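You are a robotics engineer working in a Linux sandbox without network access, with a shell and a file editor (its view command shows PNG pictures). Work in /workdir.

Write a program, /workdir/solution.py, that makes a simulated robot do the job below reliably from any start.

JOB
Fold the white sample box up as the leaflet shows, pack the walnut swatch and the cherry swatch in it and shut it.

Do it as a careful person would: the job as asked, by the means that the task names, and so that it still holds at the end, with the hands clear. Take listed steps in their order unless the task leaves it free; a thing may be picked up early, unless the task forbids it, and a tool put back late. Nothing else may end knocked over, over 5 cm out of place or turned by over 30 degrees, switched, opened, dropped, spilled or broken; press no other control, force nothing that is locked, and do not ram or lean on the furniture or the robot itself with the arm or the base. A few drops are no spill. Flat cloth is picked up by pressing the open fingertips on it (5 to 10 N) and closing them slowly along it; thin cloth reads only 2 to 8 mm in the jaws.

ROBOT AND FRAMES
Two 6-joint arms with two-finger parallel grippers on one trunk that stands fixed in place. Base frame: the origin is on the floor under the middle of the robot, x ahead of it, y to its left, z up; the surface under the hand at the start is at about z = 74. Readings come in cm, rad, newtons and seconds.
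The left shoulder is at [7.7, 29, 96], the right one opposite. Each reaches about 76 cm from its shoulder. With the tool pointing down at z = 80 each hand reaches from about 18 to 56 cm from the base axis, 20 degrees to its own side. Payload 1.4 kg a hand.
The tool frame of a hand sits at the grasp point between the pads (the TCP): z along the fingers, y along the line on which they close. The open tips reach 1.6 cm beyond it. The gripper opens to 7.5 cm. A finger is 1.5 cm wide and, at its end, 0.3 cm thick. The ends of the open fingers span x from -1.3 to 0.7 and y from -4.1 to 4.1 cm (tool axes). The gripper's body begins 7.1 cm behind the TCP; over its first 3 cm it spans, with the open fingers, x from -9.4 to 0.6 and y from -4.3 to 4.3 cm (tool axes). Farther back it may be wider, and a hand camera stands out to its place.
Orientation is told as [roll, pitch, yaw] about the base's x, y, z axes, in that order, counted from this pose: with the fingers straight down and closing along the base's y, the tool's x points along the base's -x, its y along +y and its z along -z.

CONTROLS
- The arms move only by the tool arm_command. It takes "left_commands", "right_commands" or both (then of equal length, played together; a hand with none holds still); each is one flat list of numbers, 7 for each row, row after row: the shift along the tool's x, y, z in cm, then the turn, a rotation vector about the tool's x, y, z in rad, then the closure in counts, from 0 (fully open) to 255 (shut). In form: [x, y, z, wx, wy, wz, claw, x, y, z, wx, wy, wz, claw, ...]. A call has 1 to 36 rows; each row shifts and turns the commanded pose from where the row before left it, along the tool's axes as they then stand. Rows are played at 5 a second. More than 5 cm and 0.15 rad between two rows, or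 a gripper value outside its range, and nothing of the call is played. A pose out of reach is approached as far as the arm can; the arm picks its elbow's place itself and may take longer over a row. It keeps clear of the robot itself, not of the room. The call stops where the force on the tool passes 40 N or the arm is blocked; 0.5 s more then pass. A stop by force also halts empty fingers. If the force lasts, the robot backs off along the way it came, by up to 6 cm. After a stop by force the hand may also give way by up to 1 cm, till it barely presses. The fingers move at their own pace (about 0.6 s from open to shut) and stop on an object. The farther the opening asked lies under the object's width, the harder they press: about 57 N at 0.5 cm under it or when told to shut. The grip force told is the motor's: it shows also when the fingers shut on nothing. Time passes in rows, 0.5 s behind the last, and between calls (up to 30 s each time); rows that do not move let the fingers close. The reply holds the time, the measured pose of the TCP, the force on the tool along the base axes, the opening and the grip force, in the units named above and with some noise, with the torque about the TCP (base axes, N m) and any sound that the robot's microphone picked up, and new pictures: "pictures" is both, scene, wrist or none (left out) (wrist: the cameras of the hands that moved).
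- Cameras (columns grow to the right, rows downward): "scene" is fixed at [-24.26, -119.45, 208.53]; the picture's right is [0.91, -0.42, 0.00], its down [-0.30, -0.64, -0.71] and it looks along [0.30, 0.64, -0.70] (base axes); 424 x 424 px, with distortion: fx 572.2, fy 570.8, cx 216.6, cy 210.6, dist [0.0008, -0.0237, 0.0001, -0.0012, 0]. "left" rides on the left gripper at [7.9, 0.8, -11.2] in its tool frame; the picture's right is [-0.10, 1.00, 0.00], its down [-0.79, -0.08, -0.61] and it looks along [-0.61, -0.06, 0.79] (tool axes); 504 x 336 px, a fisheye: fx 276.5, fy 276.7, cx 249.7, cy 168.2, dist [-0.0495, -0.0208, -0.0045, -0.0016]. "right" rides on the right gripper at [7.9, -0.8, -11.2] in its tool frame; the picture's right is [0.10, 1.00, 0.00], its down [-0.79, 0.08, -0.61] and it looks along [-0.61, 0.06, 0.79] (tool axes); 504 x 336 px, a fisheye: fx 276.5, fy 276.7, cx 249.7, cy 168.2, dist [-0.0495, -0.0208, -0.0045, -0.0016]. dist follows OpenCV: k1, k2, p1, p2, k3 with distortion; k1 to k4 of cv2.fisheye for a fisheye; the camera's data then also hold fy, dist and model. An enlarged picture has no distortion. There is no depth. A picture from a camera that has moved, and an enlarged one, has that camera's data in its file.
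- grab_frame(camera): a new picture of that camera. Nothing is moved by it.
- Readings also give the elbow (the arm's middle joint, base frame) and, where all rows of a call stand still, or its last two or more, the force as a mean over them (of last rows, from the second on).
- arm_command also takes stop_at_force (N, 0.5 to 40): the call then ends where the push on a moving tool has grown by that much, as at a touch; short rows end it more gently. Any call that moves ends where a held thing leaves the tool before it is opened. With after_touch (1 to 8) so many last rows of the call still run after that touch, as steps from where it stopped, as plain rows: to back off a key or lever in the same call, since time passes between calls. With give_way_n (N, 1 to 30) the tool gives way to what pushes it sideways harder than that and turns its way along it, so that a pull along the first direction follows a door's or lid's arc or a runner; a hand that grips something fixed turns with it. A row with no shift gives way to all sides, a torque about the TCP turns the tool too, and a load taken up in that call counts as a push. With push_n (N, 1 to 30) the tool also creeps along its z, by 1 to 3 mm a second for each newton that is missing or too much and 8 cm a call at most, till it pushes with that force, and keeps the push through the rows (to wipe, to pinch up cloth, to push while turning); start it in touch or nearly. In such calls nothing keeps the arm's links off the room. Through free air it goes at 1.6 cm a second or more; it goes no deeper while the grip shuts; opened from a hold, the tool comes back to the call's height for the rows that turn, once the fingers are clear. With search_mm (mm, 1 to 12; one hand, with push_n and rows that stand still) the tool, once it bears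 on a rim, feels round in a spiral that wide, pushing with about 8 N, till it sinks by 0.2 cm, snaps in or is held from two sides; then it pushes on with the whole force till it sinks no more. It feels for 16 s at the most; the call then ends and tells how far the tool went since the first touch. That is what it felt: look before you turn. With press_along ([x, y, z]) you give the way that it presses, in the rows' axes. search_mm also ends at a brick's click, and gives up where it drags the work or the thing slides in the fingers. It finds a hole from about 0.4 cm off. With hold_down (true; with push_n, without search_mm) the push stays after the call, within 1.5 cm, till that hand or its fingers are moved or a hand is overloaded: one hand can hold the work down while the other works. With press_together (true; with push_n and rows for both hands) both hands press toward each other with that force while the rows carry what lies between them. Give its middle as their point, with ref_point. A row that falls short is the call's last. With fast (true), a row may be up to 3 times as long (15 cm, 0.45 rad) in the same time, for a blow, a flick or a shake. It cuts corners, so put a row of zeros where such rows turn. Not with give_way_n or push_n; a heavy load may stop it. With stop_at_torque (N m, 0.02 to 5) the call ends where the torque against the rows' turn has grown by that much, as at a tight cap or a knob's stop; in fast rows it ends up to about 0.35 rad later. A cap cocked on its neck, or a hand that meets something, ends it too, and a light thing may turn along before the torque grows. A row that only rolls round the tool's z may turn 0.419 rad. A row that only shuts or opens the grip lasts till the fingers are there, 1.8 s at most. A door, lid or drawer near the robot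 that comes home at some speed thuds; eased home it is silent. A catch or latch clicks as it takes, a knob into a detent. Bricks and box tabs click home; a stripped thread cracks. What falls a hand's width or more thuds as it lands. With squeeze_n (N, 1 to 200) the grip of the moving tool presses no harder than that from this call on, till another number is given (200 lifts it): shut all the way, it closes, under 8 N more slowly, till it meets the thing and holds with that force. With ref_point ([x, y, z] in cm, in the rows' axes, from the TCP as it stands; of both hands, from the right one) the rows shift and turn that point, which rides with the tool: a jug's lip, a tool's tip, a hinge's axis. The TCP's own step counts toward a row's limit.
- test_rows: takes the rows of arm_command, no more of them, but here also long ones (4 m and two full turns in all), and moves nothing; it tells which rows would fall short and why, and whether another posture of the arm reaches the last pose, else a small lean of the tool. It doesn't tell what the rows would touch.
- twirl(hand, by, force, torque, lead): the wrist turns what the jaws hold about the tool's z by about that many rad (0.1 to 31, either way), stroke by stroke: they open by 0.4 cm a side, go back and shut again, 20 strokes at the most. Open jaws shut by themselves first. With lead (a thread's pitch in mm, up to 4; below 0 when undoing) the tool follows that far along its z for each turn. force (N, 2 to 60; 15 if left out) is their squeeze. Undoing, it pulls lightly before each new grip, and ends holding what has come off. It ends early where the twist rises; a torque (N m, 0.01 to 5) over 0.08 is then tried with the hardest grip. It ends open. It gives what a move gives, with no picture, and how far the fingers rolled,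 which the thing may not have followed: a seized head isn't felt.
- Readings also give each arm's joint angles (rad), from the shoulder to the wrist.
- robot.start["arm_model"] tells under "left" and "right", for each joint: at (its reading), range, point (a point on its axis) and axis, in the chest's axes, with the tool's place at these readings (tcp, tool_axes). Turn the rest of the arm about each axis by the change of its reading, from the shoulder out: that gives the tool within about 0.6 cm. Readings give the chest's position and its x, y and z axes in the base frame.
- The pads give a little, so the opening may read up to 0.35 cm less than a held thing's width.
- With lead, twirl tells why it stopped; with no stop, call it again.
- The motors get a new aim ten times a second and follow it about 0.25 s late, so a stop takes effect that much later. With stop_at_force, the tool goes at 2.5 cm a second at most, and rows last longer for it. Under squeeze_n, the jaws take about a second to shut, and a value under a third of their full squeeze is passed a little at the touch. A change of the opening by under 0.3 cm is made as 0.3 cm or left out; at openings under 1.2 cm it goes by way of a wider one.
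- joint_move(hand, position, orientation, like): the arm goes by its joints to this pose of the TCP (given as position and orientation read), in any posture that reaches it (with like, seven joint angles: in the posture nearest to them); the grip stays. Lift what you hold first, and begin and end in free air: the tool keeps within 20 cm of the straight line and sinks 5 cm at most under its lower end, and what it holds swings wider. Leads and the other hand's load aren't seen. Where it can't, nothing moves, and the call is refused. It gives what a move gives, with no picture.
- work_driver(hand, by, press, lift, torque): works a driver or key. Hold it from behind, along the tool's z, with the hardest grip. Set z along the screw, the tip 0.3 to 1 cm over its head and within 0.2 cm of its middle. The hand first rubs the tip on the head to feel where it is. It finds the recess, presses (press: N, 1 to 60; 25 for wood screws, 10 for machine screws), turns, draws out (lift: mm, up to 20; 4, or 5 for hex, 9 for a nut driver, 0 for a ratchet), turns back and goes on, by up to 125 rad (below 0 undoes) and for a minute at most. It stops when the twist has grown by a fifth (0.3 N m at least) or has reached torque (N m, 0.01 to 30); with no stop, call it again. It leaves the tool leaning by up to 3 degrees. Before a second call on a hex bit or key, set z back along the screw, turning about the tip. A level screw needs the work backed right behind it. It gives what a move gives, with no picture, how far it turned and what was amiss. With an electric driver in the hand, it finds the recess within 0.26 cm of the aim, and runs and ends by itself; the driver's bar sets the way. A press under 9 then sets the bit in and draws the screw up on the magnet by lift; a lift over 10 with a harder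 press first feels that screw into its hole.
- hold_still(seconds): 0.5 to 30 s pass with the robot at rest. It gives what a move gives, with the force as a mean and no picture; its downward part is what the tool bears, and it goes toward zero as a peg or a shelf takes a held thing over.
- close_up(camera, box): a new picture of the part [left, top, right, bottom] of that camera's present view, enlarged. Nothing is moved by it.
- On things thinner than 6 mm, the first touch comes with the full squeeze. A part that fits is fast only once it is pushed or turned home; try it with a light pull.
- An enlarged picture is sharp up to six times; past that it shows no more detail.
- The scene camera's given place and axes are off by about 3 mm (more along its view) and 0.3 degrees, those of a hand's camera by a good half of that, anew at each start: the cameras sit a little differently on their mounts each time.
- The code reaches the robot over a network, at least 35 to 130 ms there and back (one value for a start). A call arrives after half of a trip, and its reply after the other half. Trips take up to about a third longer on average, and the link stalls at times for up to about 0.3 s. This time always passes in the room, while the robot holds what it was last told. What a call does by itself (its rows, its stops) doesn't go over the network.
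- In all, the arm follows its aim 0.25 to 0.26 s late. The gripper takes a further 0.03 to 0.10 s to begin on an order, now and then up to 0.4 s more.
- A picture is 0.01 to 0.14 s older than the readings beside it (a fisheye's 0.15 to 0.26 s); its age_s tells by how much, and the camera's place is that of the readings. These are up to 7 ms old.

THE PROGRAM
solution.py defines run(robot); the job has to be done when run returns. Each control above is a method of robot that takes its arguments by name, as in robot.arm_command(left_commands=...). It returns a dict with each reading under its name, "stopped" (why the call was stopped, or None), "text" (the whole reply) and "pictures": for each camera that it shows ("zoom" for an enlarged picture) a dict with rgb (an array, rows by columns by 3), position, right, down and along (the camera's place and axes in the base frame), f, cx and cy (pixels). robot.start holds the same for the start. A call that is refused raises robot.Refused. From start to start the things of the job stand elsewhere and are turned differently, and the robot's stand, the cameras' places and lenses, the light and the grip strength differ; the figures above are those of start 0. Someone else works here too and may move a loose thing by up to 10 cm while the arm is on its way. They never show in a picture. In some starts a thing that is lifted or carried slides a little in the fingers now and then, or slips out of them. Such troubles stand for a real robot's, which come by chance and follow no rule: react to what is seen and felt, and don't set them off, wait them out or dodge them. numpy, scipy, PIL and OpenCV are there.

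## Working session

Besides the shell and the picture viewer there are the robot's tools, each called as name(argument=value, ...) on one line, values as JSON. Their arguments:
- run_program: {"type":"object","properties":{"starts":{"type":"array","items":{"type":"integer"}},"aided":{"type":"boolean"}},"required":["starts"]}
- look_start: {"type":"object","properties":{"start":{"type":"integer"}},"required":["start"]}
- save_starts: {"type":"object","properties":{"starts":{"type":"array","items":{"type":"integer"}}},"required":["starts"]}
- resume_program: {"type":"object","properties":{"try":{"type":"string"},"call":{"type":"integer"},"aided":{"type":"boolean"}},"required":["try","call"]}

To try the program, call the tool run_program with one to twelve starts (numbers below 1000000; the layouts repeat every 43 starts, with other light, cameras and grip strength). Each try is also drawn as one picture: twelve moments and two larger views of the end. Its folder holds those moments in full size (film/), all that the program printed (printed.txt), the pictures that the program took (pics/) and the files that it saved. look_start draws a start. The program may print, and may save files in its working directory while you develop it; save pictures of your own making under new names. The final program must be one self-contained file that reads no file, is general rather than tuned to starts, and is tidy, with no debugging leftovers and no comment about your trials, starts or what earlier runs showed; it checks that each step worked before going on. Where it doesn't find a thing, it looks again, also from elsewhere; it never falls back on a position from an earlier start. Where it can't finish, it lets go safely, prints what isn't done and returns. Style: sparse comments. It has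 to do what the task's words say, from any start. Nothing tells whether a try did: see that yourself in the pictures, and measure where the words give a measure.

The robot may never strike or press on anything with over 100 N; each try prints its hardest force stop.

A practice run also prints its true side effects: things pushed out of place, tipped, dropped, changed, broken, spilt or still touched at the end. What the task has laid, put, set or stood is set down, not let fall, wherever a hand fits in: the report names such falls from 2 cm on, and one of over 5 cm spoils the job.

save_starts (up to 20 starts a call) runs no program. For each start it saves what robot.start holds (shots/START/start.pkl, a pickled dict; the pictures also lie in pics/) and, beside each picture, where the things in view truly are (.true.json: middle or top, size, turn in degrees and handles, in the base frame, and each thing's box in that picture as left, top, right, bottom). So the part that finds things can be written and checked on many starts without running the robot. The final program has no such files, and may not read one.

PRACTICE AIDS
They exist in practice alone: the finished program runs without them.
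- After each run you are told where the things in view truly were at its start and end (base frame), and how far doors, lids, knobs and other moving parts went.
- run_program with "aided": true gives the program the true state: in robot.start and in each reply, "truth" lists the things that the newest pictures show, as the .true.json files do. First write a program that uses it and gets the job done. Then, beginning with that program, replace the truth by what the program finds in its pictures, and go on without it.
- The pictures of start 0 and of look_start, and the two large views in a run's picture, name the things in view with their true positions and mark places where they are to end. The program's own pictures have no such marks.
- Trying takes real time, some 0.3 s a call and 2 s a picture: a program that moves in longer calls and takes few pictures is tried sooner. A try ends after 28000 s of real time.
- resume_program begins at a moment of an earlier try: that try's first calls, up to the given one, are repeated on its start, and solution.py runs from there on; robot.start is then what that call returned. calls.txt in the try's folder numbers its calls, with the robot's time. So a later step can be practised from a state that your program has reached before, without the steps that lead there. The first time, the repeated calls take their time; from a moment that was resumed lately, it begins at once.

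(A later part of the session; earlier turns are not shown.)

```bash
cd /workdir; cat lg4.sh; cat tr.sh; ls runs | tail -30; cat src/60_strokes.py
```

```text
# state changes only: sh lg4.sh RUN FROM TO
python3 - "$@" <<'PY'
import sys,re
run=sys.argv[1]; a=int(sys.argv[2]) if len(sys.argv)>2 else 0; b=int(sys.argv[3]) if len(sys.argv)>3 else 99999
last={};n=0
for l in open('/workdir/runs/%s/log.txt'%run):
    m=re.search(r'#(\d+)',l); n=int(m[1]) if m else n
    l=re.sub(r'np.float64','',l.rstrip()); l=re.sub(r' +',' ',l)
    if re.match(r'#\d+ (=|TROUBLE)|GAVE|FINISHED|END',l):
        t,_,e=l.partition('| est'); s={k:int(v) for k,v in re.findall(r'(\w+)=(-?\d+)',t)}; s.pop('t',0)
        ch=' '.join('%s=%d'%(k,s.get(k,0)) for k in {**last,**s} if abs(s.get(k,0)-last.get(k,0))>3)
        for k in {**last,**s}:
            if abs(s.get(k,0)-last.get(k,0))>3: last[k]=s.get(k,0)
        p=re.search(r'\(([-\d.]+), ([-\d.]+), [-\d.]+, ([-\d.]+), ([-\d.]+)\)',t)
        bad=' '.join('%s=%s/%s'%x for x in re.findall(r'(\w+)=(-?\d+)/(-?\d+)',e) if abs(int(x[1])-int(x[2]))>7)
        er=re.search(r'err\(([-\d.]+) ([-\d.]+) ([-\d.]+)\)',e)
        if er and (abs(float(er[1]))>1.5 or abs(float(er[2]))>1.5 or abs(float(er[3]))>4): bad+=' '+er[0]
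        l=re.sub(r"Trouble\('|'\)",'',re.split(r' t=\d',t)[0])[:70]+' '+ch+(' (%.0f %.0f %.0f)'%tuple(map(float,p.groups()[:3])) if p else '')+(' |'+bad if bad else '')
    elif l.startswith('#') or '!!' in l or 'NUDGE' in l or 'UNSOUND' in l:
        l=re.sub(r' help .*| merit|arm_command |out of reach, approached as far as the arm can: row \d+| err\(.*|\(the readings.*','',l); l=re.sub(r"\('(far|near) [a-z ]+', ",'(',l)[:110]
    else: continue
    if a<=n<=b: print(l)
PY
t () 
{ 
    awk -v from=$2 -v to=$3 '{ if (match($0, /#[0-9]+/)) n = substr($0, RSTART + 1, RLENGTH - 1) + 0; if (n >= from && n <= to) print }' runs/$1/log.txt | sed -E 's/np.float64//g; s/  +/ /g; s/\. / /g; s/\.\]/]/g; s/\[ /[/g; s/-0 /0 /g' | cut -c1-${4:-135}
}
t "$@"
075_start34
075_start35
075_start36
075_start37
075_start38
075_start9
076_start39
076_start43
076_start46
076_start48
076_start54
076_start57
076_start62
076_start64
076_start67
076_start71
076_start73
076_start81
077_start44
077_start45
077_start47
077_start49
077_start50
077_start51
077_start53
077_start55
077_start56
077_start58
077_start59
077_start86
# Strokes: each gives a list of (step, creases' angles there)

MOMENT = 17.0  # N cm that it takes to bend a long crease
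WALL = 4.72
LENGTH = {'side': WALL, 'inner': 4.34, 'tuck': 3.87, 'wing': 3.9}
PRESSING = {True: ((146, 8, 243), (152, 13, 248), (158, 17, 253), (164, 21, 257), (168, 25, 261)),
            False: ((152, 6, 239), (163, 7, 248), (172, 9, 257), (175, 12, 260))}  # angle, force, its direction


class Across:
    """A hand set across a crease of the base, its inner finger towards the base."""
    INNER, OUTER = -1, 1

    def __init__(self, shape, name, along, body, pitch):
        i = NAMES.index(name)
        R, t = shape.R[PARENT[i]], shape.t[PARENT[i]]
        self.origin = R @ (CREASE[i] + along * np.abs(HINGE[i])) + t
        self.out, self.axis, self.up = R @ WAY[i], R @ HINGE[i], R[:, 2]
        yaw = bearing(self.axis * body)
        self.R = down(yaw, pitch, yaw)
        self.spread = np.sign(self.out @ self.R[:, 1]) * V / 2
        self.tip = lowest(self.R)

    def ray(self, degrees):
        return np.cos(rad(degrees)) * self.out + np.sin(rad(degrees)) * self.up

    def on(self, r, degrees, off=CARD / 2):
        """A point on the outer face of the flap."""
        return self.origin + r * self.ray(degrees) + off * self.ray(degrees - 90)

    def step(self, finger, at, width, roll=0, force=ZERO, torque=ZERO):
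        return Step(at, turn(self.axis, roll) @ self.R, self.tip + finger * width * self.spread, width, force, torque)


def nip(shape, name, along, body, pitch):
    """One finger pins the crease while the other grips the flat flap's edge, and the hand rolls."""
    hand, length = Across(shape, name, along, body, pitch), LENGTH[name.split()[-1]]
    at, width = hand.on(-0.6, 0, -CARD), length + 1.5
    steps = [hand.step(hand.INNER, at + height * Z, width, -2.5) for height in (2.5, 0.7, 0)]
    steps.append(hand.step(hand.INNER, at, width, -2.5, -23 * Z, -4 * width * hand.axis))
    for roll in np.linspace(6, 37, 5):
        steps.append(hand.step(hand.INNER, at, length + 0.4, roll, -22 * Z, MOMENT * hand.axis))
    steps += [hand.step(hand.INNER, at, width + 0.3, 30, -8 * Z), hand.step(hand.INNER, at + 0.5 * Z, OPEN, 15),
              hand.step(hand.INNER, at + 4 * Z, OPEN, 0)]
    return [(step, {}) for step in steps]


def sweep(shape, name, limit, along, body, pitch, leans):
    """The outer finger's pad carries a slightly raised flap up and over, and presses it down."""
    hand, first, kind = Across(shape, name, along, body, pitch), shape.angle(name), name.split()[-1]
    length, moment = LENGTH[kind], MOMENT * (0.88 if kind == 'side' else 0.82)
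    depth = np.clip(length * np.sin(rad(first)) - 0.2, 0.6, 1.4)

    def posture(degrees):
        return np.interp(degrees, [30, 80], [5, 3]), -np.interp(degrees, [30, 110], leans)

    def carrying(degrees, load, away=0.0):
        width, roll = posture(degrees)
        if degrees < 90 + roll:
            at, r = hand.on(length, degrees) - depth * hand.ray(90 + roll), length
        else:
            at, r = hand.on(length - 1.3, degrees), length - 1.3
        grip = np.interp(degrees, [25, 65], [4, 0]) * (load > 0)
        force = load * moment / r * hand.ray(degrees + 90) - grip * hand.ray(degrees)
        return hand.step(hand.OUTER, at + away * hand.out, width, roll, force), {name: degrees}

    before, after = carrying(first, 0, 1.2), carrying(min(65, 0.45 * limit), 0, 0.6)
    steps = [(before[0].raised(2.5), before[1]), before, carrying(first, 0, -0.2), carrying(first, 0.2)]
    top = min(limit, 141)
    steps += [carrying(first + f * (top - first), min(1, 0.4 + 3 * f)) for f in np.linspace(0, 1, 10)[1:]]
    for degrees, press, way in PRESSING[kind == 'side']:
        if degrees <= limit:
            steps.append((hand.step(hand.OUTER, hand.on(length - 1.0, degrees), *posture(degrees), press * hand.ray(way)),
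                          {name: degrees}))
    return steps + [carrying(top - 1, 0.3), carrying(top - 36, 0.3), after, (after[0].raised(4), after[1])]


def press(shape, spot, force, width, yaw, lean, towards):
    """The fingertips hold the card down; the directions are counted from the box's u."""
    own = bearing(shape.R[0, :, 0])
    R = down(own + yaw, lean, own + towards)
    return [(Step(shape.at(*spot, CARD), R, lowest(R), width, -force * Z), {})]


def drag(shape, way, angle, spot, force, width, yaw, pitch):
    """The fingertips press on the card and take it along."""
    first, centre = press(shape, spot, force, width, yaw, pitch, yaw)[0][0], shape.t[0]
    steps = [first.moved(*motion(centre, f * way, f * angle))
             for f in np.linspace(0, 1, 2 + int(max(norm(way) / 4, abs(angle) / 10)))]
    return [(first, {})] + [(step._replace(force=step.force + 0.4 * force * unit(step.at - before.at)), None)
                            for before, step in zip(steps, steps[1:])]


def gaze(shape, target, distance, yaw, lean):
    """The hand's camera looks at a point, past the fingers."""
    return [(Step(target, down(yaw, lean, yaw), np.array([6, 0, distance - 11.2])), {})]


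def fold_ear(shape, name, body, lean):
    """One fingertip sweeps an ear round to its side wall. The hand turns so that no slanted flank of the finger
    meets the ear's top edge, which would push the wall over instead. Last it sets the wall upright again."""
    i = NAMES.index(name)
    side, first = NAMES[PARENT[i]], -42 if shape.angle(name) < 10 else min(shape.angle(name), 70) - 25
    way, inwards = shape.R[0] @ WAY[i], -shape.R[0] @ WAY[PARENT[i]]
    origin, sense = shape.at('base', CREASE[PARENT[i], 0], CREASE[i, 1], 1.4), cross(way, inwards)[2]
    slant = WALL * np.cos(rad(min(shape.angle(side), 88)))

    def finger(degrees, off, push=0.0, r=4.3):
        ray, ahead = (np.cos(a) * way + np.sin(a) * inwards for a in rad([degrees, degrees + 90]))
        turned = np.interp(degrees, [-45, 0, 90, 165], [-10, 25, 55, 90] if body > 0 else [0, 40, 45, 0])
        width = np.interp(degrees, [0, 90], [6.5, 3.5])
        R = down(bearing(body * way) + sense * turned, lean, bearing(-way))
        step = Step(origin + r * ray - off * ahead, R, TIP - sense * body * width / 2 * V, width, push * ahead)
        return step, {name: degrees, side: 86}

    def wall(outside, height, push=0.0):
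        R, at = down(bearing(body * way), lean, bearing(-way)), origin - 2 * way - outside * inwards + height * Z
        return Step(at, R, TIP - sense * body * 2.5 * V, 5.0, push * inwards), {name: 90, side: 86}

    before, after = finger(first, slant + 1.6), finger(125, 1.2)
    steps = [finger(first + f * (152 - first), 0.5, 1.7) for f in (0.12, 0.3, 0.53, 0.7, 0.86, 1)]
    steps += [finger(175, 0.5, 2.0, 3.9), finger(150, 0.8), after, (after[0].raised(5), after[1])]
    steps += [wall(2.2, 5), wall(2.2, 2), wall(0.1, 2, 2.0), wall(1.5, 2), wall(1.5, 5.5)]
    return [(before[0].raised(5), before[1]), before, *steps]


def on_inner(shape, along, front, top, inner, inset):
    """A point on the outer face of the inner wall, the way into that face, and the creases' angles."""
    folds = {'front': front, 'top': top, 'inner': inner}
    folded = shape.folded(folds)
    return folded.at('inner', along, -17.88 + inset, 0), folded.axes('inner')[:, 2], folds


def raise_front(shape, along, body, pitch):
    """The outer pad carries the front flap up, stands it against the ears and bends its top over."""
    hand, lean, width = Across(shape, 'front', along, body, pitch), 25, 4.5
    first = np.array([shape.angle(name) for name in ('front', 'top', 'inner')])
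    depth = np.clip((on_inner(shape, along, *first, 0)[0][2] - shape.t[0, 2]) / np.cos(rad(lean)), 0.3, 1.3)

    def carrying(angles, push, grip=0.0, away=0.0):
        at, into, folds = on_inner(shape, along, *angles, np.interp(sum(angles), [65, 65.1, 120], [0, 1.2, 2.5]))
        outwards = hand.ray(sum(angles))
        if sum(angles) < 90 - lean:
            outwards = unit(at - hand.origin)
            at, into = at - depth * hand.ray(90 - lean), cross(hand.axis, outwards)
        return hand.step(hand.OUTER, at + away * hand.out, width, -lean, push * into - grip * outwards), folds

    before, after, bent = carrying(first, 0, away=1.2), carrying((48, 38, first[2]), 0, away=0.6), first[1:] + [7, 11]
    steps = [(before[0].raised(2.5), before[1]), before, carrying(first, 0, away=-0.2)]
    steps += [carrying((first[0] + f * (90 - first[0]), *bent), 2.4, grip)
              for f, grip in ((0.08, 2.5), (0.2, 2), (0.35, 1), (0.55, 1), (0.78, 1), (1, 1))]
    steps += [carrying((94, top, first[2] + 18), 7.0, -2.0) for top in (25, 50, 72)]
    return steps + [carrying((80, 50, bent[1]), 1.5), carrying((62, 40, first[2]), 0.5), after, (after[0].raised(3), after[1])]


def curled(shape):
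    return shape.angle('top') + shape.angle('inner') > 96


def roll_front(shape, along, body, pitch):
    """The inner finger rolls the flap over the ears and down; the outer one follows and backs the front wall.
    A flap that is curled already is first stood up by the outer finger."""
    hand = Across(shape, 'front', along, body, pitch)
    first = [shape.angle(name) for name in ('front', 'top', 'inner')]

    def rolling(front, top, inner, push, off, width=6.0, lean=15, back=0.0):
        at, into, folds = on_inner(shape, along, front, top, inner, np.interp(front + top + inner, [110, 183], [2.2, 1.2]))
        return hand.step(hand.INNER, at - off * into, width, -lean, push * into - back * hand.out), folds

    def standing(f, push, away=0.0):
        front = first[0] + f * (92 - first[0])
        at = hand.on(WALL, front) - np.clip(WALL * np.sin(rad(front)) - 0.4, 0.3, 1.3) * hand.ray(max(front, 65))
        return hand.step(hand.OUTER, at + away * hand.out, OPEN, -25, push * hand.ray(front + 90)), {'front': front}

    if curled(shape):
        steps = [standing(0, 0, 1.6), standing(0.1, 1), standing(0.4, 2.5), standing(0.7, 3), standing(1, 4)]
    else:
        steps = [rolling(*first, 0, 1.6), rolling(70, first[1] + 5, first[2] + 3, 1.5, 0.3), rolling(88, 48, 22, 3, 0.2),
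                 rolling(94, 60, 29, 5, 0.1, 5.5), rolling(93, 74, 33, 5.5, 0, 4.6, 15, 2)]
    steps = [(steps[0][0].raised(3), steps[0][1]), *steps]
    steps += [rolling(93, 86, 37, 6, 0, 4.2, 12, 5), rolling(93, 90, 50, 6, 0, 3.6, 8, 7)]
    folds = {'front': 90, 'top': 90, 'inner': 70}
    low = [hand.step(hand.OUTER, hand.on(r, 90), width, -lean, -press * Z - 2 * hand.out)
           for r, width, lean, press in ((1.4, 3.5, 3, 9), (0.2, 3.3, 0, 12), (0.3, 3.3, 0, 0))]
    shut = hand.step(0, hand.on(0.75, 90, -0.4), 1.0)
    return steps + [(step, folds) for step in (*low, shut, shut._replace(width=3.5), shut._replace(width=3.5).raised(6))]


def lock_front(shape, along, body, pitch):
    """A light pinch works the tabs down into their slots, and a push on the wall's top drives them home."""
    hand = Across(shape, 'front', along, body, pitch)
    pinch = [hand.step(0, hand.on(r, 90, -0.4), width, 0, -push * Z) for r, width, push in
             ((7, 3.5, 0), (1.3, 3.5, 0), (1.3, 1, 0), (1.3, 1, 14), (1.3, 1, 1), (1.3, 3.5, 1), (7, 3.5, 0))]
    drive = [hand.step(0, hand.on(r, 90, -0.6), 0.0, 0, -push * Z)
             for r, push in ((6.5, 0), (5.65, 0), (4.95, 5), (4.95, 12), (4.95, 20), (4.95, 28), (4.95, 0), (8.5, 0))]
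    return [(step, {}) for step in pinch + drive]


def on_lid(shape, lid, back=None):
    """The blank with its lid swung to an angle, the back wall leading, and the creases' angles."""
    back = min(max(lid - 9, lid * 0.6), 90) if back is None else back
    folds = {'back': back, 'lid': lid - back}
    return shape.folded(folds), folds


def lift_lid(shape, wing, body, lean):
    """A light pinch on a wing, which pivots between the pads, lifts the lid off the table."""
    v = shape.R[0, :, 1]

    def carrying(degrees, push=0.0, width=0.0, away=0.0):
        folded, folds = on_lid(shape, degrees)
        R = down(bearing(body * v), np.interp(degrees, [20, 58], [0, lean]), bearing(v))
        at = folded.at(wing, np.sign(CREASE[NAMES.index(wing), 0]) * 11.0, 20.5) - away * R[:, 2]
        return Step(at, R, TIP, width, push * folded.axes('lid')[:, 2]), folds

    steps = [carrying(0, 0, 3.5, 4), carrying(0, 0, 3.5), carrying(0)]
    steps += [carrying(degrees, min(degrees / 25, 1.3)) for degrees in (10, 26, 42, 58)]
    return steps + [carrying(42, 0.5), carrying(26), carrying(26, 0, 3.5), carrying(26, 0, 3.5, 4.5)]


def swing_lid(shape, along, yaw, lean, home):
    """Shut fingers get under the lid's end and swing it up until the back wall stands. On its way home they carry
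    it on till the other hand takes it over, back the box up from behind, and last press the lid down.
    A lid that has been bent before is pushed next to its crease, or its wings would catch on the back ears."""
    v, back, bent = shape.R[0, :, 1], shape.angle('back'), shape.angle('lid') > 28
    first = back + shape.angle('lid')

    def carrying(degrees, push, away=0.0):
        wall = np.interp(degrees, [first, max(first + 1, 148)], [back, 90]) if bent or degrees == first else None
        folded, folds = on_lid(shape, degrees, wall)
        R = down(bearing(v) + yaw, np.interp(degrees - 40 * bent, [50, 110], [lean, 30]), bearing(-v))
        flank = rad(max(degrees, 103 - lean))
        inwards, ahead = -np.cos(flank) * v - np.sin(flank) * Z, np.cos(flank) * Z - np.sin(flank) * v
        deep = np.interp(degrees, [149, 156], [13.7, 7.5]) if bent else np.interp(degrees, [105, 150], [3.3, 7.5])
        at = folded.at('lid', along, 28.2, 0) + deep * inwards - 0.35 * ahead
        return Step(at + away * v, R, TIP, 0.0, push * min(12 / (15.3 - deep), 2.6) * folded.axes('lid')[:, 2]), folds

    before = carrying(first, 0, 3.5)
    steps = [(carrying(first, 0, 5.5)[0].raised(2.5), before[1]), before]
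    if not home:
        steps += [carrying(first + f * (102 - first), min(3 * f, 1.2)) for f in np.linspace(0, 1, 7)]
        after = carrying(36, 0, 4)
        return steps + [carrying(80, 0.5), carrying(55, 0), after, (after[0].raised(5), after[1])]
    steps += [carrying(first + f * (156 - first), min(3 * f, 1.2)) for f in np.linspace(0, 1, 9)]
    last, folds = steps[-1]
    behind = [Step(shape.at('base', along, at, z), last.R, TIP, 0.0)
              for at, z in ((6, 11), (10.5, 8), (9.8, 3.5), (8.5, 3.5), (4.5, 8), (3, 6.3), (3, 5.6))]
    behind.append(behind[-1]._replace(force=-17 * Z - 2.5 * v))
    return steps + [(step, folds) for step in (last.raised(2), *behind[:4])] + [(step, None) for step in behind[4:]]


def tuck_in(shape, along, body, pitch):
    """The outer pad holds the lid down by its tuck, bends the tuck in over the front wall and goes down with it
    behind the wall. It is drawn out when the other hand presses on the lid."""
    hand, u = Across(shape, 'front', along, body, pitch), shape.R[0, :, 0]
    lid, first = shape.angle('lid'), shape.angle('tuck')

    def carrying(lid, tuck, moment=0.0, away=0.0, press=0.0, lean=14):
        folds = {'back': 90, 'lid': lid, 'tuck': tuck}
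        folded = shape.folded(folds)
        at = folded.at('tuck', along, 28.13 + 2.6, 0)
        levers = [cross(u, at - folded.at(name, along, CREASE[NAMES.index(name), 1])) for name in ('lid', 'tuck')]
        force = np.linalg.solve([*levers, u], [11, moment, 0]) - press * Z if moment else ZERO
        return hand.step(hand.OUTER, at - away * folded.axes('tuck')[:, 2], OPEN, -lean, force), folds

    steps = [(hand.step(hand.OUTER, shape.at('base', along, v, z), 0.0, -35), {'back': 45, 'lid': 0})
             for v, z in ((-10.5, 7), (-9.6, 2.2), (-8.7, 2.2), (-14, 7), (-13, 13))]
    steps += [carrying(lid, first, away=3), carrying(lid, first, away=1), carrying(lid + 2, first + 2, 2)]
    steps += [carrying(69, first + 6, 3)]
    steps += [carrying(69 + 2 * f, first + 6 + f * (102 - first), 3 + 11 * f) for f in (0.12, 0.3, 0.5, 0.7, 0.88, 1)]
    steps += [carrying(74.5, 108, 14, lean=17), carrying(79, 109, 14, lean=20), carrying(83, 110, 13, press=1, lean=21)]
    deep, folds = steps[-1]
    out = [deep._replace(at=deep.at + far * hand.ray(65), force=pull * Z) for far, pull in ((0, -1), (1.2, 4), (2.5, 2), (7, 0))]
    return steps + [(step, folds) for step in out]


def press_lid(shape, along, body, pitch):
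    """Shut fingers press the lid down till it lies flush."""
    hand = Across(shape, 'front', along, body, pitch)
    first = min(shape.angle('back') + shape.angle('lid') - 90, 88)

    def top(lid, push=0.0, height=0.0):
        folds = {'back': 90, 'lid': lid}
        return hand.step(0, shape.folded(folds).at('lid', along, 26.3, 0) + height * Z, 0.0, -14, -push * Z), folds

    steps = [top(first, 0, 3), top(first, 0, 0.8)]
    steps += [top(first + f * (90 - first), push) for f, push in ((0.5, 3), (1, 3), (1, 4.5), (1, 6), (1, 8), (1, 10), (1, 12), (1, 15))]
    return steps + [top(90), top(90, 0, 5)]


def grasp(pose, floor, above, opening, body, along, lean, towards):
    """The hand comes down on a swatch, with a finger beside each of its long sides."""
    R = down(pose[2] + body, lean, pose[2] + body + towards)
    at = np.array([*pose[:2], floor + 0.35 + opening / 2 * abs(R[2, 1])]) + along * heading(pose[2] + body)
    return [Step(at + 0.9 * R[:, 2] * [1, 1, 0] + height * Z, R, lowest(R), opening) for height in (above, 2.2, 0)]


def carry(shape, swatch, goal, body, flip, along, lean):
    steps = grasp(swatch.pose, swatch.floor, 6.5, 7.2, body, along, *lean) + grasp(*goal, 5.8, flip, along, *lean)
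    return [(step, {}) for step in steps]
```

```bash
cd /workdir; cat src/80_job.py
```

```text
# The job

Chore = namedtuple('Chore', 'do task outcomes')  # the first outcome is the one hoped for


def chore(do, task, *details, outcomes):
    return Chore(do, lambda shape: task(shape, *details), outcomes)


class Job(Mover):
    drives = 0  # how often the rolled wall has been driven down

    def work(self, lines, names):
        """Do the chores that lines(name) says are left, those of a name in one place, moving the box as needed."""
        tries, begun, do = Counter(), None, None
        while pending := {name: line for name in sorted(names, key=lambda name: name != begun) if (line := lines(name))}:
            tasks = {}
            for name, line in pending.items():
                shape, tasks[name] = self.box.shape(), []
                for _, task, outcomes in line:
                    tasks[name].append(task(shape))
                    shape = shape.folded(outcomes[0])
            name = next((name for name in tasks if self.ease(
                tasks[name], max(FAIR + 0.2 * (name != begun) - 0.25 * tries[name, None], BARE))), None)
            if name and pending[name][0].do == do and tries[name, do] == 3:
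                name = None
            begun, course = (name, None) if name else self.best_move(tasks)
            do, _, outcomes = pending[name][0] if name else (None, None, [{}])
            tries[begun, do] += 1
            if tries[begun, do] > 7:
                raise Trouble(f'the {begun} would not stay folded' if name else f'the {begun} is out of reach')
            unchanged = {crease: self.box.angle(crease) for crease in outcomes[0]}
            try:
                if name:
                    task = tasks[name][0]
                    task.liking += self.random.normal(0, 0.1 * (tries[name, do] - 1), len(task.liking))
                    plan = self.plan(task)
                    self.trace_plan(name, do, plan)  # DEV
                    do(task, plan)
                    self.let_go(*self.arms.values())
                    self.inspect(*outcomes, unchanged)
                elif course and tries[begun, do] != 3:
                    self.relocate(course)
                else:
                    self.clear(-32)
            except (Trouble, self.robot.Refused) as trouble:
                self.trace_trouble(trouble)  # DEV
                self.withdraw()
                if name:
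                    self.inspect(unchanged, *outcomes)
                else:
                    self.locate()
            self.trace_done()  # DEV

    def finish(self, lines, names):
        """As work, with a last look at each of these creases, since folding one may have upset another."""
        for _ in range(3):
            self.work(lines, names)
            for name in names:
                self.inspect(*({name: self.box.angle(name) - less} for less in (0, 20, 45)))
            if not any(map(lines, names)):
                return
        raise Trouble('the flaps would not stay folded')

    def prepare(self, task, plan):
        """Set the helping hand and bring the working one to its first step; gives it with its steps."""
        arm, other, shape = plan.arm, self.other(plan.arm), self.box.shape()
        if plan.help is None:
            self.park(other)
        elif not other.holding:
            self.hold(other, task.helper.way(shape, plan.help)[0])
        self.reach(arm, task.way(shape, plan.option)[0], wait=2)
        self.confirm(arm)
        return arm, task.way(self.box.shape(), plan.option)

    def pinch_up(self, task, plan):
        arm, steps = self.prepare(task, plan)
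        self.near(arm, steps[1])
        self.go(arm, steps[2:4], pace=2)
        self.grip(arm, 0, wait=1, touch=True, squeeze_n=18)
        shift = (arm.where(steps[4].point) - steps[4].at) * [1, 1, 0]
        steps = [step._replace(at=step.at + shift) for step in steps]
        self.go_shut(arm, steps[4:9], pace=3)
        self.go(arm, steps[9:], pace=3, wait=2, squeeze_n=200)

    def carry_over(self, task, plan):
        arm, steps = self.prepare(task, plan)
        self.near(arm, steps[1])
        self.go(arm, steps[2:3])
        self.follow({arm: steps[3:-4]}, gain=0.5 if task.stroke is raise_front else 0.7, tries=3)
        self.go(arm, steps[-4:], pace=3, wait=1)

    def turn_ear(self, task, plan):
        arm, steps = self.prepare(task, plan)
        if self.box.angle(plan.option[0]) < 70:
            self.near(arm, steps[1])
            self.follow({arm: steps[2:9]}, gain=0.5)
            self.go(arm, steps[9:12], pace=3)
        self.go(arm, steps[12:14], pace=3)
        self.follow({arm: steps[14:15] * 2})
        self.go(arm, steps[15:], pace=3, wait=2)

    def roll_over(self, task, plan):
        arm, steps = self.prepare(task, plan)
        self.clicks = self.drives = 0
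        self.near(arm, steps[1])
        self.follow({arm: steps[2:-3]}, gain=0.5)
        for squeeze in (25, 35, 45, 55):
            if arm.width > 1.15:
                self.go_shut(arm, steps[-3:-2], wait=5, squeeze_n=squeeze)
        for squeeze, push in ((12, 14), (6, 10)):
            self.go_shut(arm, [steps[-3]._replace(force=-push * Z)], pace=1.5, wait=4, squeeze_n=squeeze)
        self.go(arm, steps[-2:-1], wait=1, squeeze_n=200)
        self.go(arm, steps[-1:], pace=3, wait=2)

    def lock(self, task, plan):
        arm, steps = self.prepare(task, plan)
        self.near(arm, steps[1])
        for i in (2, 3, 4):
            self.go_shut(arm, steps[i:i + 1], pace=1.5, wait=4, squeeze_n=12)
            shift = (arm.where(steps[i].point) - steps[i].at) * [1, 1, 0]
            steps = [step._replace(at=step.at + shift) for step in steps]
        self.go(arm, steps[5:6], wait=1, squeeze_n=200)
        self.go(arm, steps[6:8], pace=3, wait=2)
        self.near(arm, steps[8], 0.12)
        for step in steps[9:13]:
            self.go(arm, [step], pace=1.5, wait=2)
            self.trace(arm, step, step.at - arm.where(step.point))  # DEV
            if arm.where()[2] < self.table + WALL - 0.8:
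                break
        else:
            self.drives += 1
        self.go(arm, steps[13:], pace=3, wait=2)

    def lift(self, task, plan):
        arm, steps = self.prepare(task, plan)
        self.near(arm, steps[1], 0.3)
        self.grip(arm, 0, wait=0, squeeze_n=9)
        self.follow({arm: steps[3:-4]}, gain=0.4)
        self.go(arm, steps[-4:-2], pace=2.5)
        self.go(arm, steps[-2:], pace=2.5, wait=2, squeeze_n=200)

    def swing(self, task, plan):
        arm, steps = self.prepare(task, plan)
        self.go(arm, steps[1:2], wait=1)
        self.follow({arm: steps[2:-4]}, gain=0.4)
        self.go(arm, steps[-4:], pace=2.5, wait=2)

    def shut(self, task, plan):
        other, half = self.other(plan.arm), {'lid': 63, 'back': 90, 'tuck': self.box.angle('tuck')}
        self.reach(other, task.helper.way(self.box.shape(), plan.help)[0], wait=2)
        self.confirm(other)
        tuck = task.helper.way(self.box.shape().folded(half), plan.help)
        self.near(other, tuck[1])
        self.go(other, tuck[2:3])
        other.holding = tuck[2]
        arm, swing = self.prepare(task, plan)
        self.go(arm, swing[1:2], wait=1)
        self.follow({arm: swing[2:11]}, gain=0.4)
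        other.holding = None
        self.go(other, [tuck[1], *tuck[3:6]], wait=2)
        self.box.expect(half, 4)
        self.box.may_have_moved(0.5, 2)
        self.look(other, half, reach=0)
        if self.box.angle('back') + self.box.angle('lid') < 140:
            raise Trouble('the lid has slipped off the fingers')
        shape = self.box.shape()
        swing, tuck, v = task.way(shape, plan.option), task.helper.way(shape, plan.help), shape.R[0, :, 1]
        self.near(other, tuck[6])
        self.follow({other: tuck[7:9]}, gain=0.5)
        self.go(arm, swing[11:14], pace=3)
        self.near(arm, swing[14])
        backing = [swing[15]._replace(force=-v * (v @ step.force)) for step in tuck[9:-3]]
        self.follow({other: tuck[9:-3], arm: backing}, gain=0.5)
        self.go(arm, [swing[14], swing[13], swing[16]], pace=3)
        self.near(arm, swing[17], 0.4)
        self.follow({arm: swing[18:]}, pace=2)
        self.follow({other: tuck[-3:]}, pace=2)
        arm.holding = swing[-1]

    def press_flush(self, task, plan):
        arm, steps = self.prepare(task, plan)
        self.near(arm, steps[1])
        for step in steps[2:-2]:
            self.go(arm, [step], pace=1.5, wait=1)
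            self.trace(arm, step, step.at - arm.where(step.point))  # DEV
            if arm.where(step.point)[2] < steps[-2].at[2] + 0.15:
                break
        self.go(arm, steps[-2:], pace=2, wait=3)

    def flap_chores(self, name):
        limit, enough, rests = FLAPS[name.split()[-1]]
        ears = [ear for ear in EARS if BLANK[ear][0] == name]
        outcomes = [{name: rest} | dict.fromkeys(ears, bent) for rest, bent in rests]
        line = [chore(self.pinch_up, nipping, name, outcomes=[{name: 14}]),
                chore(self.carry_over, sweeping, name, limit, outcomes=outcomes)]
        return line[np.searchsorted([RAISED, enough], self.box.angle(name)):]

    def ear_chores(self, name):
        side = BLANK[name][0]
        done = self.box.angle(name) > 70 and (self.box.angle(side) > 78 or 'back' in name)
        outcomes = [{name: ear, side: wall} for ear, wall in ((90, 87), (90, 68), (60, 85), (25, 85))]
        return [] if done else [chore(self.turn_ear, turning_in, name, outcomes=outcomes)]

    def front_chores(self, name):
        def folds(*angles):
            return [dict(zip(FRONT, three)) for three in angles]

        line = [chore(self.pinch_up, nipping, 'inner', outcomes=[{'inner': 12}]),
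                chore(self.carry_over, fronting, raise_front, outcomes=folds((47, 36, 18), (25, 20, 15))),
                chore(self.roll_over, fronting, roll_front, outcomes=folds((90, 79, 100), (51, 50, 62), (52, 56, 26), (15, 32, 40))),
                chore(self.lock, locking, outcomes=folds((90, 88, 91), (51, 52, 61)))]
        front, top, inner = (self.box.angle(name) for name in FRONT)
        if name == 'inner':
            return line[:int(inner < RAISED)]
        if front > 75:
            return [] if self.drives > (0 if self.clicks >= 2 else 2) else line[3:]
        return line[2 if front > 30 or curled(self.box.shape()) else int(front + top + inner > RAISED):]

    def lid_chores(self, name):
        def folds(*angles):
            return [dict(zip(LID, some)) for some in angles]

        tuck = self.box.angle('tuck')
        line = [chore(self.lift, lifting, outcomes=folds((14, 0))),
                chore(self.swing, swinging, False, outcomes=folds((34, 0, min(tuck, 46)), (22, 0, tuck))),
                chore(self.shut, swinging, True,
                      outcomes=folds((88, 94, 86), (87, 81, 92), (38, 38, 65), (50, 45, 65), (38, 20, 55))),
                chore(self.press_flush, closing, outcomes=folds((88, 94, 86), (87, 82, 90), (50, 45, 65)))]
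        back, lid = self.box.angle('back'), self.box.angle('lid')
        stage = np.searchsorted([RAISED, 25, 160, 177.5] if tuck > 72 else [RAISED, 25], back + lid)
        if name == 'back wall':
            return line[stage:3] if stage < 2 else []
        return line[stage:]

    def steps(self):
        """Yields what is to be done next, and does it."""
        yield 'finding the things'
        self.survey()
        self.clear(-25)
        yield 'folding the box'
        self.work(self.front_chores, ['inner'])
        self.work(self.flap_chores, SIDES)
        self.finish(self.ear_chores, EARS)
        self.work(self.front_chores, ['front wall'])
        self.finish(self.flap_chores, WINGS + ['tuck'])
        self.work(self.lid_chores, ['back wall'])
        yield 'packing the swatches'
        self.pack()
        yield 'shutting the lid'
        self.work(self.lid_chores, ['lid'])


RAISED = 7
FLAPS = {'side': (180, 78, ((87, -36), (84, -20), (70, 0), (50, 0), (30, 0))),
         'wing': (180, 86, ((93, 0), (75, 0), (55, 0), (35, 0))),
         'tuck': (108, 40, ((53, 0), (35, 0)))}  # how far to bend, where it must stay, where it and its ears may stay


def run(robot):
    job, step = Job(robot), None
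    try:
        for step in job.steps():
            pass
    except (Trouble, robot.Refused) as trouble:
        print(f'Not done from {step} on: {trouble}.')
        with suppress(Trouble, robot.Refused):
            job.withdraw()
    for arm in job.arms.values():
        with suppress(Trouble, robot.Refused):
            job.park(arm)
```

```bash
cd /workdir; sh lg4.sh 077_start44 | cut -c1-190 | head -150
```

```text
#10 =  (37 28 27)
#10 CARRY [ 22.62 -15.42 -49.67] shade 0.13 -> [ 50 -34 0]
#29 =  (37 28 27)
#29 CARRY [ 23.96 6.85 -38.41] shade 0.46 -> [ 32 -34 0]
#45 =  (37 28 27)
#45 PINCH_UP inner: left ('inner', 0, -1, -14) 1.50
#60 = inner=11 (37 28 27)
#60 MOVE [36.86 28.09 27.87] -> [37. 10. 30.]
#92 =  (38 10 28)
#92 PINCH_UP far side: left (3, 1, 0) 1.50
#104 = FS=15 (38 10 28)
#104 CARRY_OVER far side: left (180, 5.5, 1, 14, (12, 32)) 1.50
#135 = FS=86 FFE=-36 FBE=-36 (37 10 29)
#135 PINCH_UP near side: left (-3, -1, 0) 1.50
#146 = NS=11 (37 10 29)
#146 CARRY_OVER near side: right (180, -5.5, -1, -14, (12, 12)) 0.70
#180 = NS=16 (37 10 29)
#180 CARRY_OVER near side: right (180, -3, -1, -14, (12, 12)) 0.68
#212 = NS=87 NFE=-24 NBE=-28 (37 10 29)
#212 TURN_EAR far back ear: left (-1, 26) 1.50
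#237 = FBE=90 (37 10 29)
#237 TURN_EAR near front ear: right (1, 15) 1.50
#264 = NFE=82 (37 10 29)
#264 MOVE [37.1 9.89 29.19] -> [41. 10. -0.]
#301 =  (41 10 1)
#301 TURN_EAR near back ear: left (1, 24) 1.10
#328 = NBE=89 (41 10 1)
#328 TURN_EAR far front ear: right (-1, 30) 1.50
#355 = FFE=82 (41 10 0)
#367 CARRY_OVER front wall: right (0, -1, 14) 1.50
#394 = FFE=88 NS=83 NFE=89 front=51 top=28 (41 10 0)
#394 ROLL_OVER front wall: right (0, -1, 0) 1.09
 !! #410 stopped in row 1 (right hand): the held thing left the tool; the commanded pose is now the measured o
 !! #412 stopped in row 2 (right hand): the held thing left the tool; the commanded pose is now the measured o
 !! #415 stopped in row 1 (right hand): the held thing left the tool; the commanded pose is now the measured o
#435 = inner=62 NS=88 top=44 (41 10 0) |top=54/44
#435 ROLL_OVER front wall: right (0, -1, 14) 1.22
#467 = inner=69 top=34 (41 10 0) |inner=48/69 top=59/34
#467 ROLL_OVER front wall: right (2.2, -1, 14) 1.38
 !! #480 stopped in row 3 (right hand): the held thing left the tool; the commanded pose is now the measured o
 !! #484 stopped in row 2 (right hand): the held thing left the tool; the commanded pose is now the measured o
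 !! #485 stopped in row 1 (right hand): the held thing left the tool; the commanded pose is now the measured o
#504 =  (41 10 1) |inner=51/70 top=56/34
#504 MOVE [40.74 10.27 1.03] -> [39. 10. 0.]
#511 =  (40 10 0) |inner=51/70 top=56/34
#511 ROLL_OVER front wall: right (0, -1, 14) 1.06
#542 =  (40 10 0) |inner=40/71 top=68/34
#542 ROLL_OVER front wall: right (0, -1, 14) 1.18
#558 TROUBLE the card does not give way front=90 (40 10 0)
#566 = front=52 (40 10 0) |inner=43/71 top=67/34
#566 ROLL_OVER front wall: right (0, -1, 14) 1.09
#597 =  (40 10 0) |inner=25/71 top=83/34
#597 ROLL_OVER front wall: right (0, -1, 14) 1.20
#629 =  (40 10 0) |inner=40/71 top=68/34
GAVE UP in front the front wall would not stay folded  (40 10 0)
END  (40 10 0)
```

```bash
cd /workdir; bash tr.sh 077_start44 394 470 200 | head -90
```

```text
 #394 NARROW front [50 31 14] true [51 28 14] eye [-13 -16 25] 929/185 526/340* 528/363*
#394 = t=640 front=51 top=28 inner=14 FS=83 FFE=88 FBE=90 NS=83 NFE=89 NBE=89 (40.8, 9.9, 74.1, 0.0, 0) | est err(-0.2 0.2 1) NFE=85/89 FS=87/83 FFE=84/88
#394 ROLL_OVER front wall: right (0, -1, 0) merit 1.09 help (('base', 0, 5.5), 25, 0.0, 270, 35, -90)
 #396 look l 200/81 err(-0.3 -0.0 1) NFE=85/89 FS=87/83 FFE=84/88
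 #397 l at [-0.1 5.8 0.8] lag [0.2 0 0.2] F [0 -1 -1] ff [0 0 0] w0.0 NFE=89 inner=14 top=28 front=51 FFE=88 (40.8, 9.9, 0.0)
 #400 look r 243/37 err(-0.2 0.1 1) NFE=85/89 FS=87/83 FFE=84/88
 #401 r at [-0.4 -13 6.5] lag [0.4 0.2 0.2] F [0 0 0] ff [0 0 0] w6.0 (40.8, 9.9, 0.0)
 #402 r at [0.3 -12.7 6.9] lag [-0.3 -0.1 -0.2] F [0 0 0] ff [0 0 0] w6.0 (40.8, 9.9, 0.0)
 #403 r at [-0.2 -12.8 6.5] lag [0.2 0 0.2] F [0 0 1] ff [0 0 0] w6.0 (40.8, 9.9, 0.0)
 #404 r at [0.2 -12.8 7 ] lag [-0.2 -0.1 -0.3] F [0 0 1] ff [0 0 0] w6.0 (40.8, 9.9, 0.0)
 #405 r at [0.4 -8.6 7.3] lag [-0.4 -0.1 0.1] F [-1 1 -1] ff [0 1 -1] w6.0 inner=15 top=33 front=69 (40.8, 9.9, 0.0)
 #406 r at [0.3 -5.6 6.4] lag [-0.3 0.2 0.3] F [-1 1 -3] ff [0 1 -3] w6.0 NFE=93 inner=18 top=40 front=90 FFE=93 (40.8, 9.9, 0.0)
 #407 r at [0.3 -5.1 5.1] lag [-0.3 1 0.1] F [-1 2 -7] ff [0 0 -5] w5.7 NFE=98 inner=29 top=56 front=91 FFE=98 (40.8, 9.9, 0.0)
 #408 r at [0.3 -4.8 4.9] lag [-0.3 0.6 -0.8] F [-1 4 -10] ff [0 0 -5] w4.5 inner=33 top=59 FS=84 (40.8, 9.9, 0.0)
 #409 r at [0.2 -3.8 3.7] lag [-0.2 -0.8 -0.6] F [0 3 -8] ff [0 1 -5] w4.3 NFE=96 NS=86 inner=54 top=57 FS=86 FFE=96 (40.8, 9.9, 0.0)
 !! #410 arm_command stopped in row 1 (right hand): the held thing left the tool; the commanded pose is now the measured one
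 !! #412 arm_command stopped in row 2 (right hand): the held thing left the tool; the commanded pose is now the measured one
 #414 r at [0 -4.3 2.3] lag [0 -0.9 0.1] F [-1 1 -4] ff [0 2 -4] w3.6 NFE=93 NS=88 inner=60 top=73 FS=88 FFE=93 (40.8, 9.9, 0.0)
 !! #415 arm_command stopped in row 1 (right hand): the held thing left the tool; the commanded pose is now the measured one
 #417 r at [-0.1 -7.9 -0.1] lag [0.1 -0.4 1.6] F [0 1 -6] ff [0 2 -9] w3.5 NFE=89 NS=89 inner=66 top=80 front=87 FS=89 FFE=89 (40.8, 9.9, 0.0)
 #418 r at [-0.2 -7.9 -0.1] lag [0.2 -0.5 0.4] F [0 0 -10] ff [0 2 -12] w3.5 (40.8, 9.9, 0.0)
 #419 r at [-0.1 -8 0 ] lag [0.1 -0.3 0.5] F [1 0 4] ff [0 2 0] w3.5 (40.8, 9.9, 0.0)
 #431 NARROW front [52 56 55] true [52 44 62] eye [-15 -7 24] 760/51 730/50 671/45 666/50
 #435 NARROW front [50 54 56] true [52 44 62] eye [0 8 25] 353/34 355/30 346/59 352/24
#435 = t=708 front=52 top=44 inner=62 FS=86 FFE=88 FBE=90 NS=88 NFE=89 NBE=89 (40.8, 9.9, 74.1, 0.0, 0) | est err(-0.1 -0.2 0) NFE=85/89 inner=56/62 top=54/44 FFE=84/88
#435 ROLL_OVER front wall: right (0, -1, 14) merit 1.22 help (('base', 0, 5.5), 25, 0.0, 315, 35, -90)
 #437 look l 158/25 err(-0.2 0.0 1) NFE=85/89 inner=56/62 top=54/44 FFE=84/88
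 #438 l at [-0.2 5.4 0.8] lag [0.3 -0.1 0.2] F [0 0 0] ff [0 0 0] w0.0 NS=88 inner=62 top=44 front=52 FS=86 FFE=88 (40.8, 9.9, 0.0)
 #439 l at [0.3 5.3 1.1] lag [-0.2 0 -0.1] F [0 0 1] ff [0 0 0] w0.0 (40.8, 9.9, 0.0)
 #442 look r 171/28 err(0.1 0.3 1) NFE=85/89 inner=56/62 top=54/44 FFE=84/88
 #443 r at [-0.3 -12.6 2.3] lag [0.3 0.3 0.2] F [0 1 -1] ff [0 0 0] w7.5 (40.8, 9.9, 0.0)
 #444 r at [0.2 -12.4 2.6] lag [-0.2 0.1 -0.1] F [0 0 -0] ff [0 0 0] w7.5 (40.8, 9.9, 0.0)
 #445 r at [0.4 -10.2 2.9] lag [-0.4 -0.3 -0.2] F [0 1 -1] ff [0 1 1] w7.5 front=59 (40.8, 9.9, 0.0)
 #446 r at [0.3 -8.9 3.4] lag [-0.3 -0.7 -0.2] F [-1 1 3] ff [0 2 1] w7.5 front=76 (40.8, 9.9, 0.0)
 #447 r at [0.2 -8.4 3.5] lag [-0.2 -0.5 0 ] F [-1 2 1] ff [0 3 1] w7.5 front=85 (40.8, 9.9, 0.0)
 #448 r at [0.3 -8.1 3.7] lag [-0.3 -0.1 -0.1] F [-1 4 -1] ff [0 4 -0] w7.5 NFE=91 front=90 FFE=92 (40.8, 9.9, 0.0)
 #449 r at [-0.1 -4.5 3.3] lag [0.1 -0.1 -0.2] F [0 2 -6] ff [0 1 -5] w4.4 NFE=89 inner=89 top=34 front=77 FS=88 FFE=88 (40.8, 9.9, 0.0)
 #450 r at [-0.2 -4.8 3 ] lag [0.2 -0.4 -0.6] F [0 2 -6] ff [0 2 -4] w4.0 inner=118 top=6 front=80 (40.8, 9.9, 0.0)
 #451 r at [-0.3 -8.1 1.3] lag [0.3 -0.2 0.2] F [0 2 -10] ff [0 2 -9] w3.4 NS=90 inner=114 top=27 front=86 FS=89 (40.8, 9.9, 0.0)
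 #452 r at [-0.5 -8.1 0 ] lag [0.5 -0.2 0.4] F [1 1 -11] ff [0 2 -12] w3.4 inner=100 top=43 (40.8, 9.9, 0.0)
 #453 r at [-0.5 -8.2 0 ] lag [0.5 -0.1 0.5] F [1 0 4] ff [0 2 0] w3.4 FS=88 (40.8, 9.9, 0.0)
 #463 NARROW front [50 61 48] true [52 34 69] eye [-15 -6 25] 780/77 740/74 740/62 678/68
 #467 NARROW front [49 59 48] true [52 34 69] eye [1 8 25] 356/56 358/62 360/63 364/43
#467 = t=758 front=52 top=34 inner=69 FS=86 FFE=88 FBE=90 NS=88 NFE=89 NBE=89 (40.8, 10.0, 74.1, 0.0, 0) | est err(-0.0 -0.2 1) NFE=85/89 inner=48/69 top=59/34 FFE=84/88
#467 ROLL_OVER front wall: right (2.2, -1, 14) merit 1.38 help (('base', 0, 5.5), 25, 0.0, 315, 35, -90)
 #469 look l 160/24 err(-0.2 0.1 1) NFE=85/89 inner=48/69 top=59/34 FFE=84/88
 #470 l at [-0.1 5.5 0.9] lag [0.2 -0.3 0.1] F [0 -1 -2] ff [0 0 0] w0.0 NS=88 inner=69 top=34 front=52 FS=86 (40.8, 10.0, 0.0)
```

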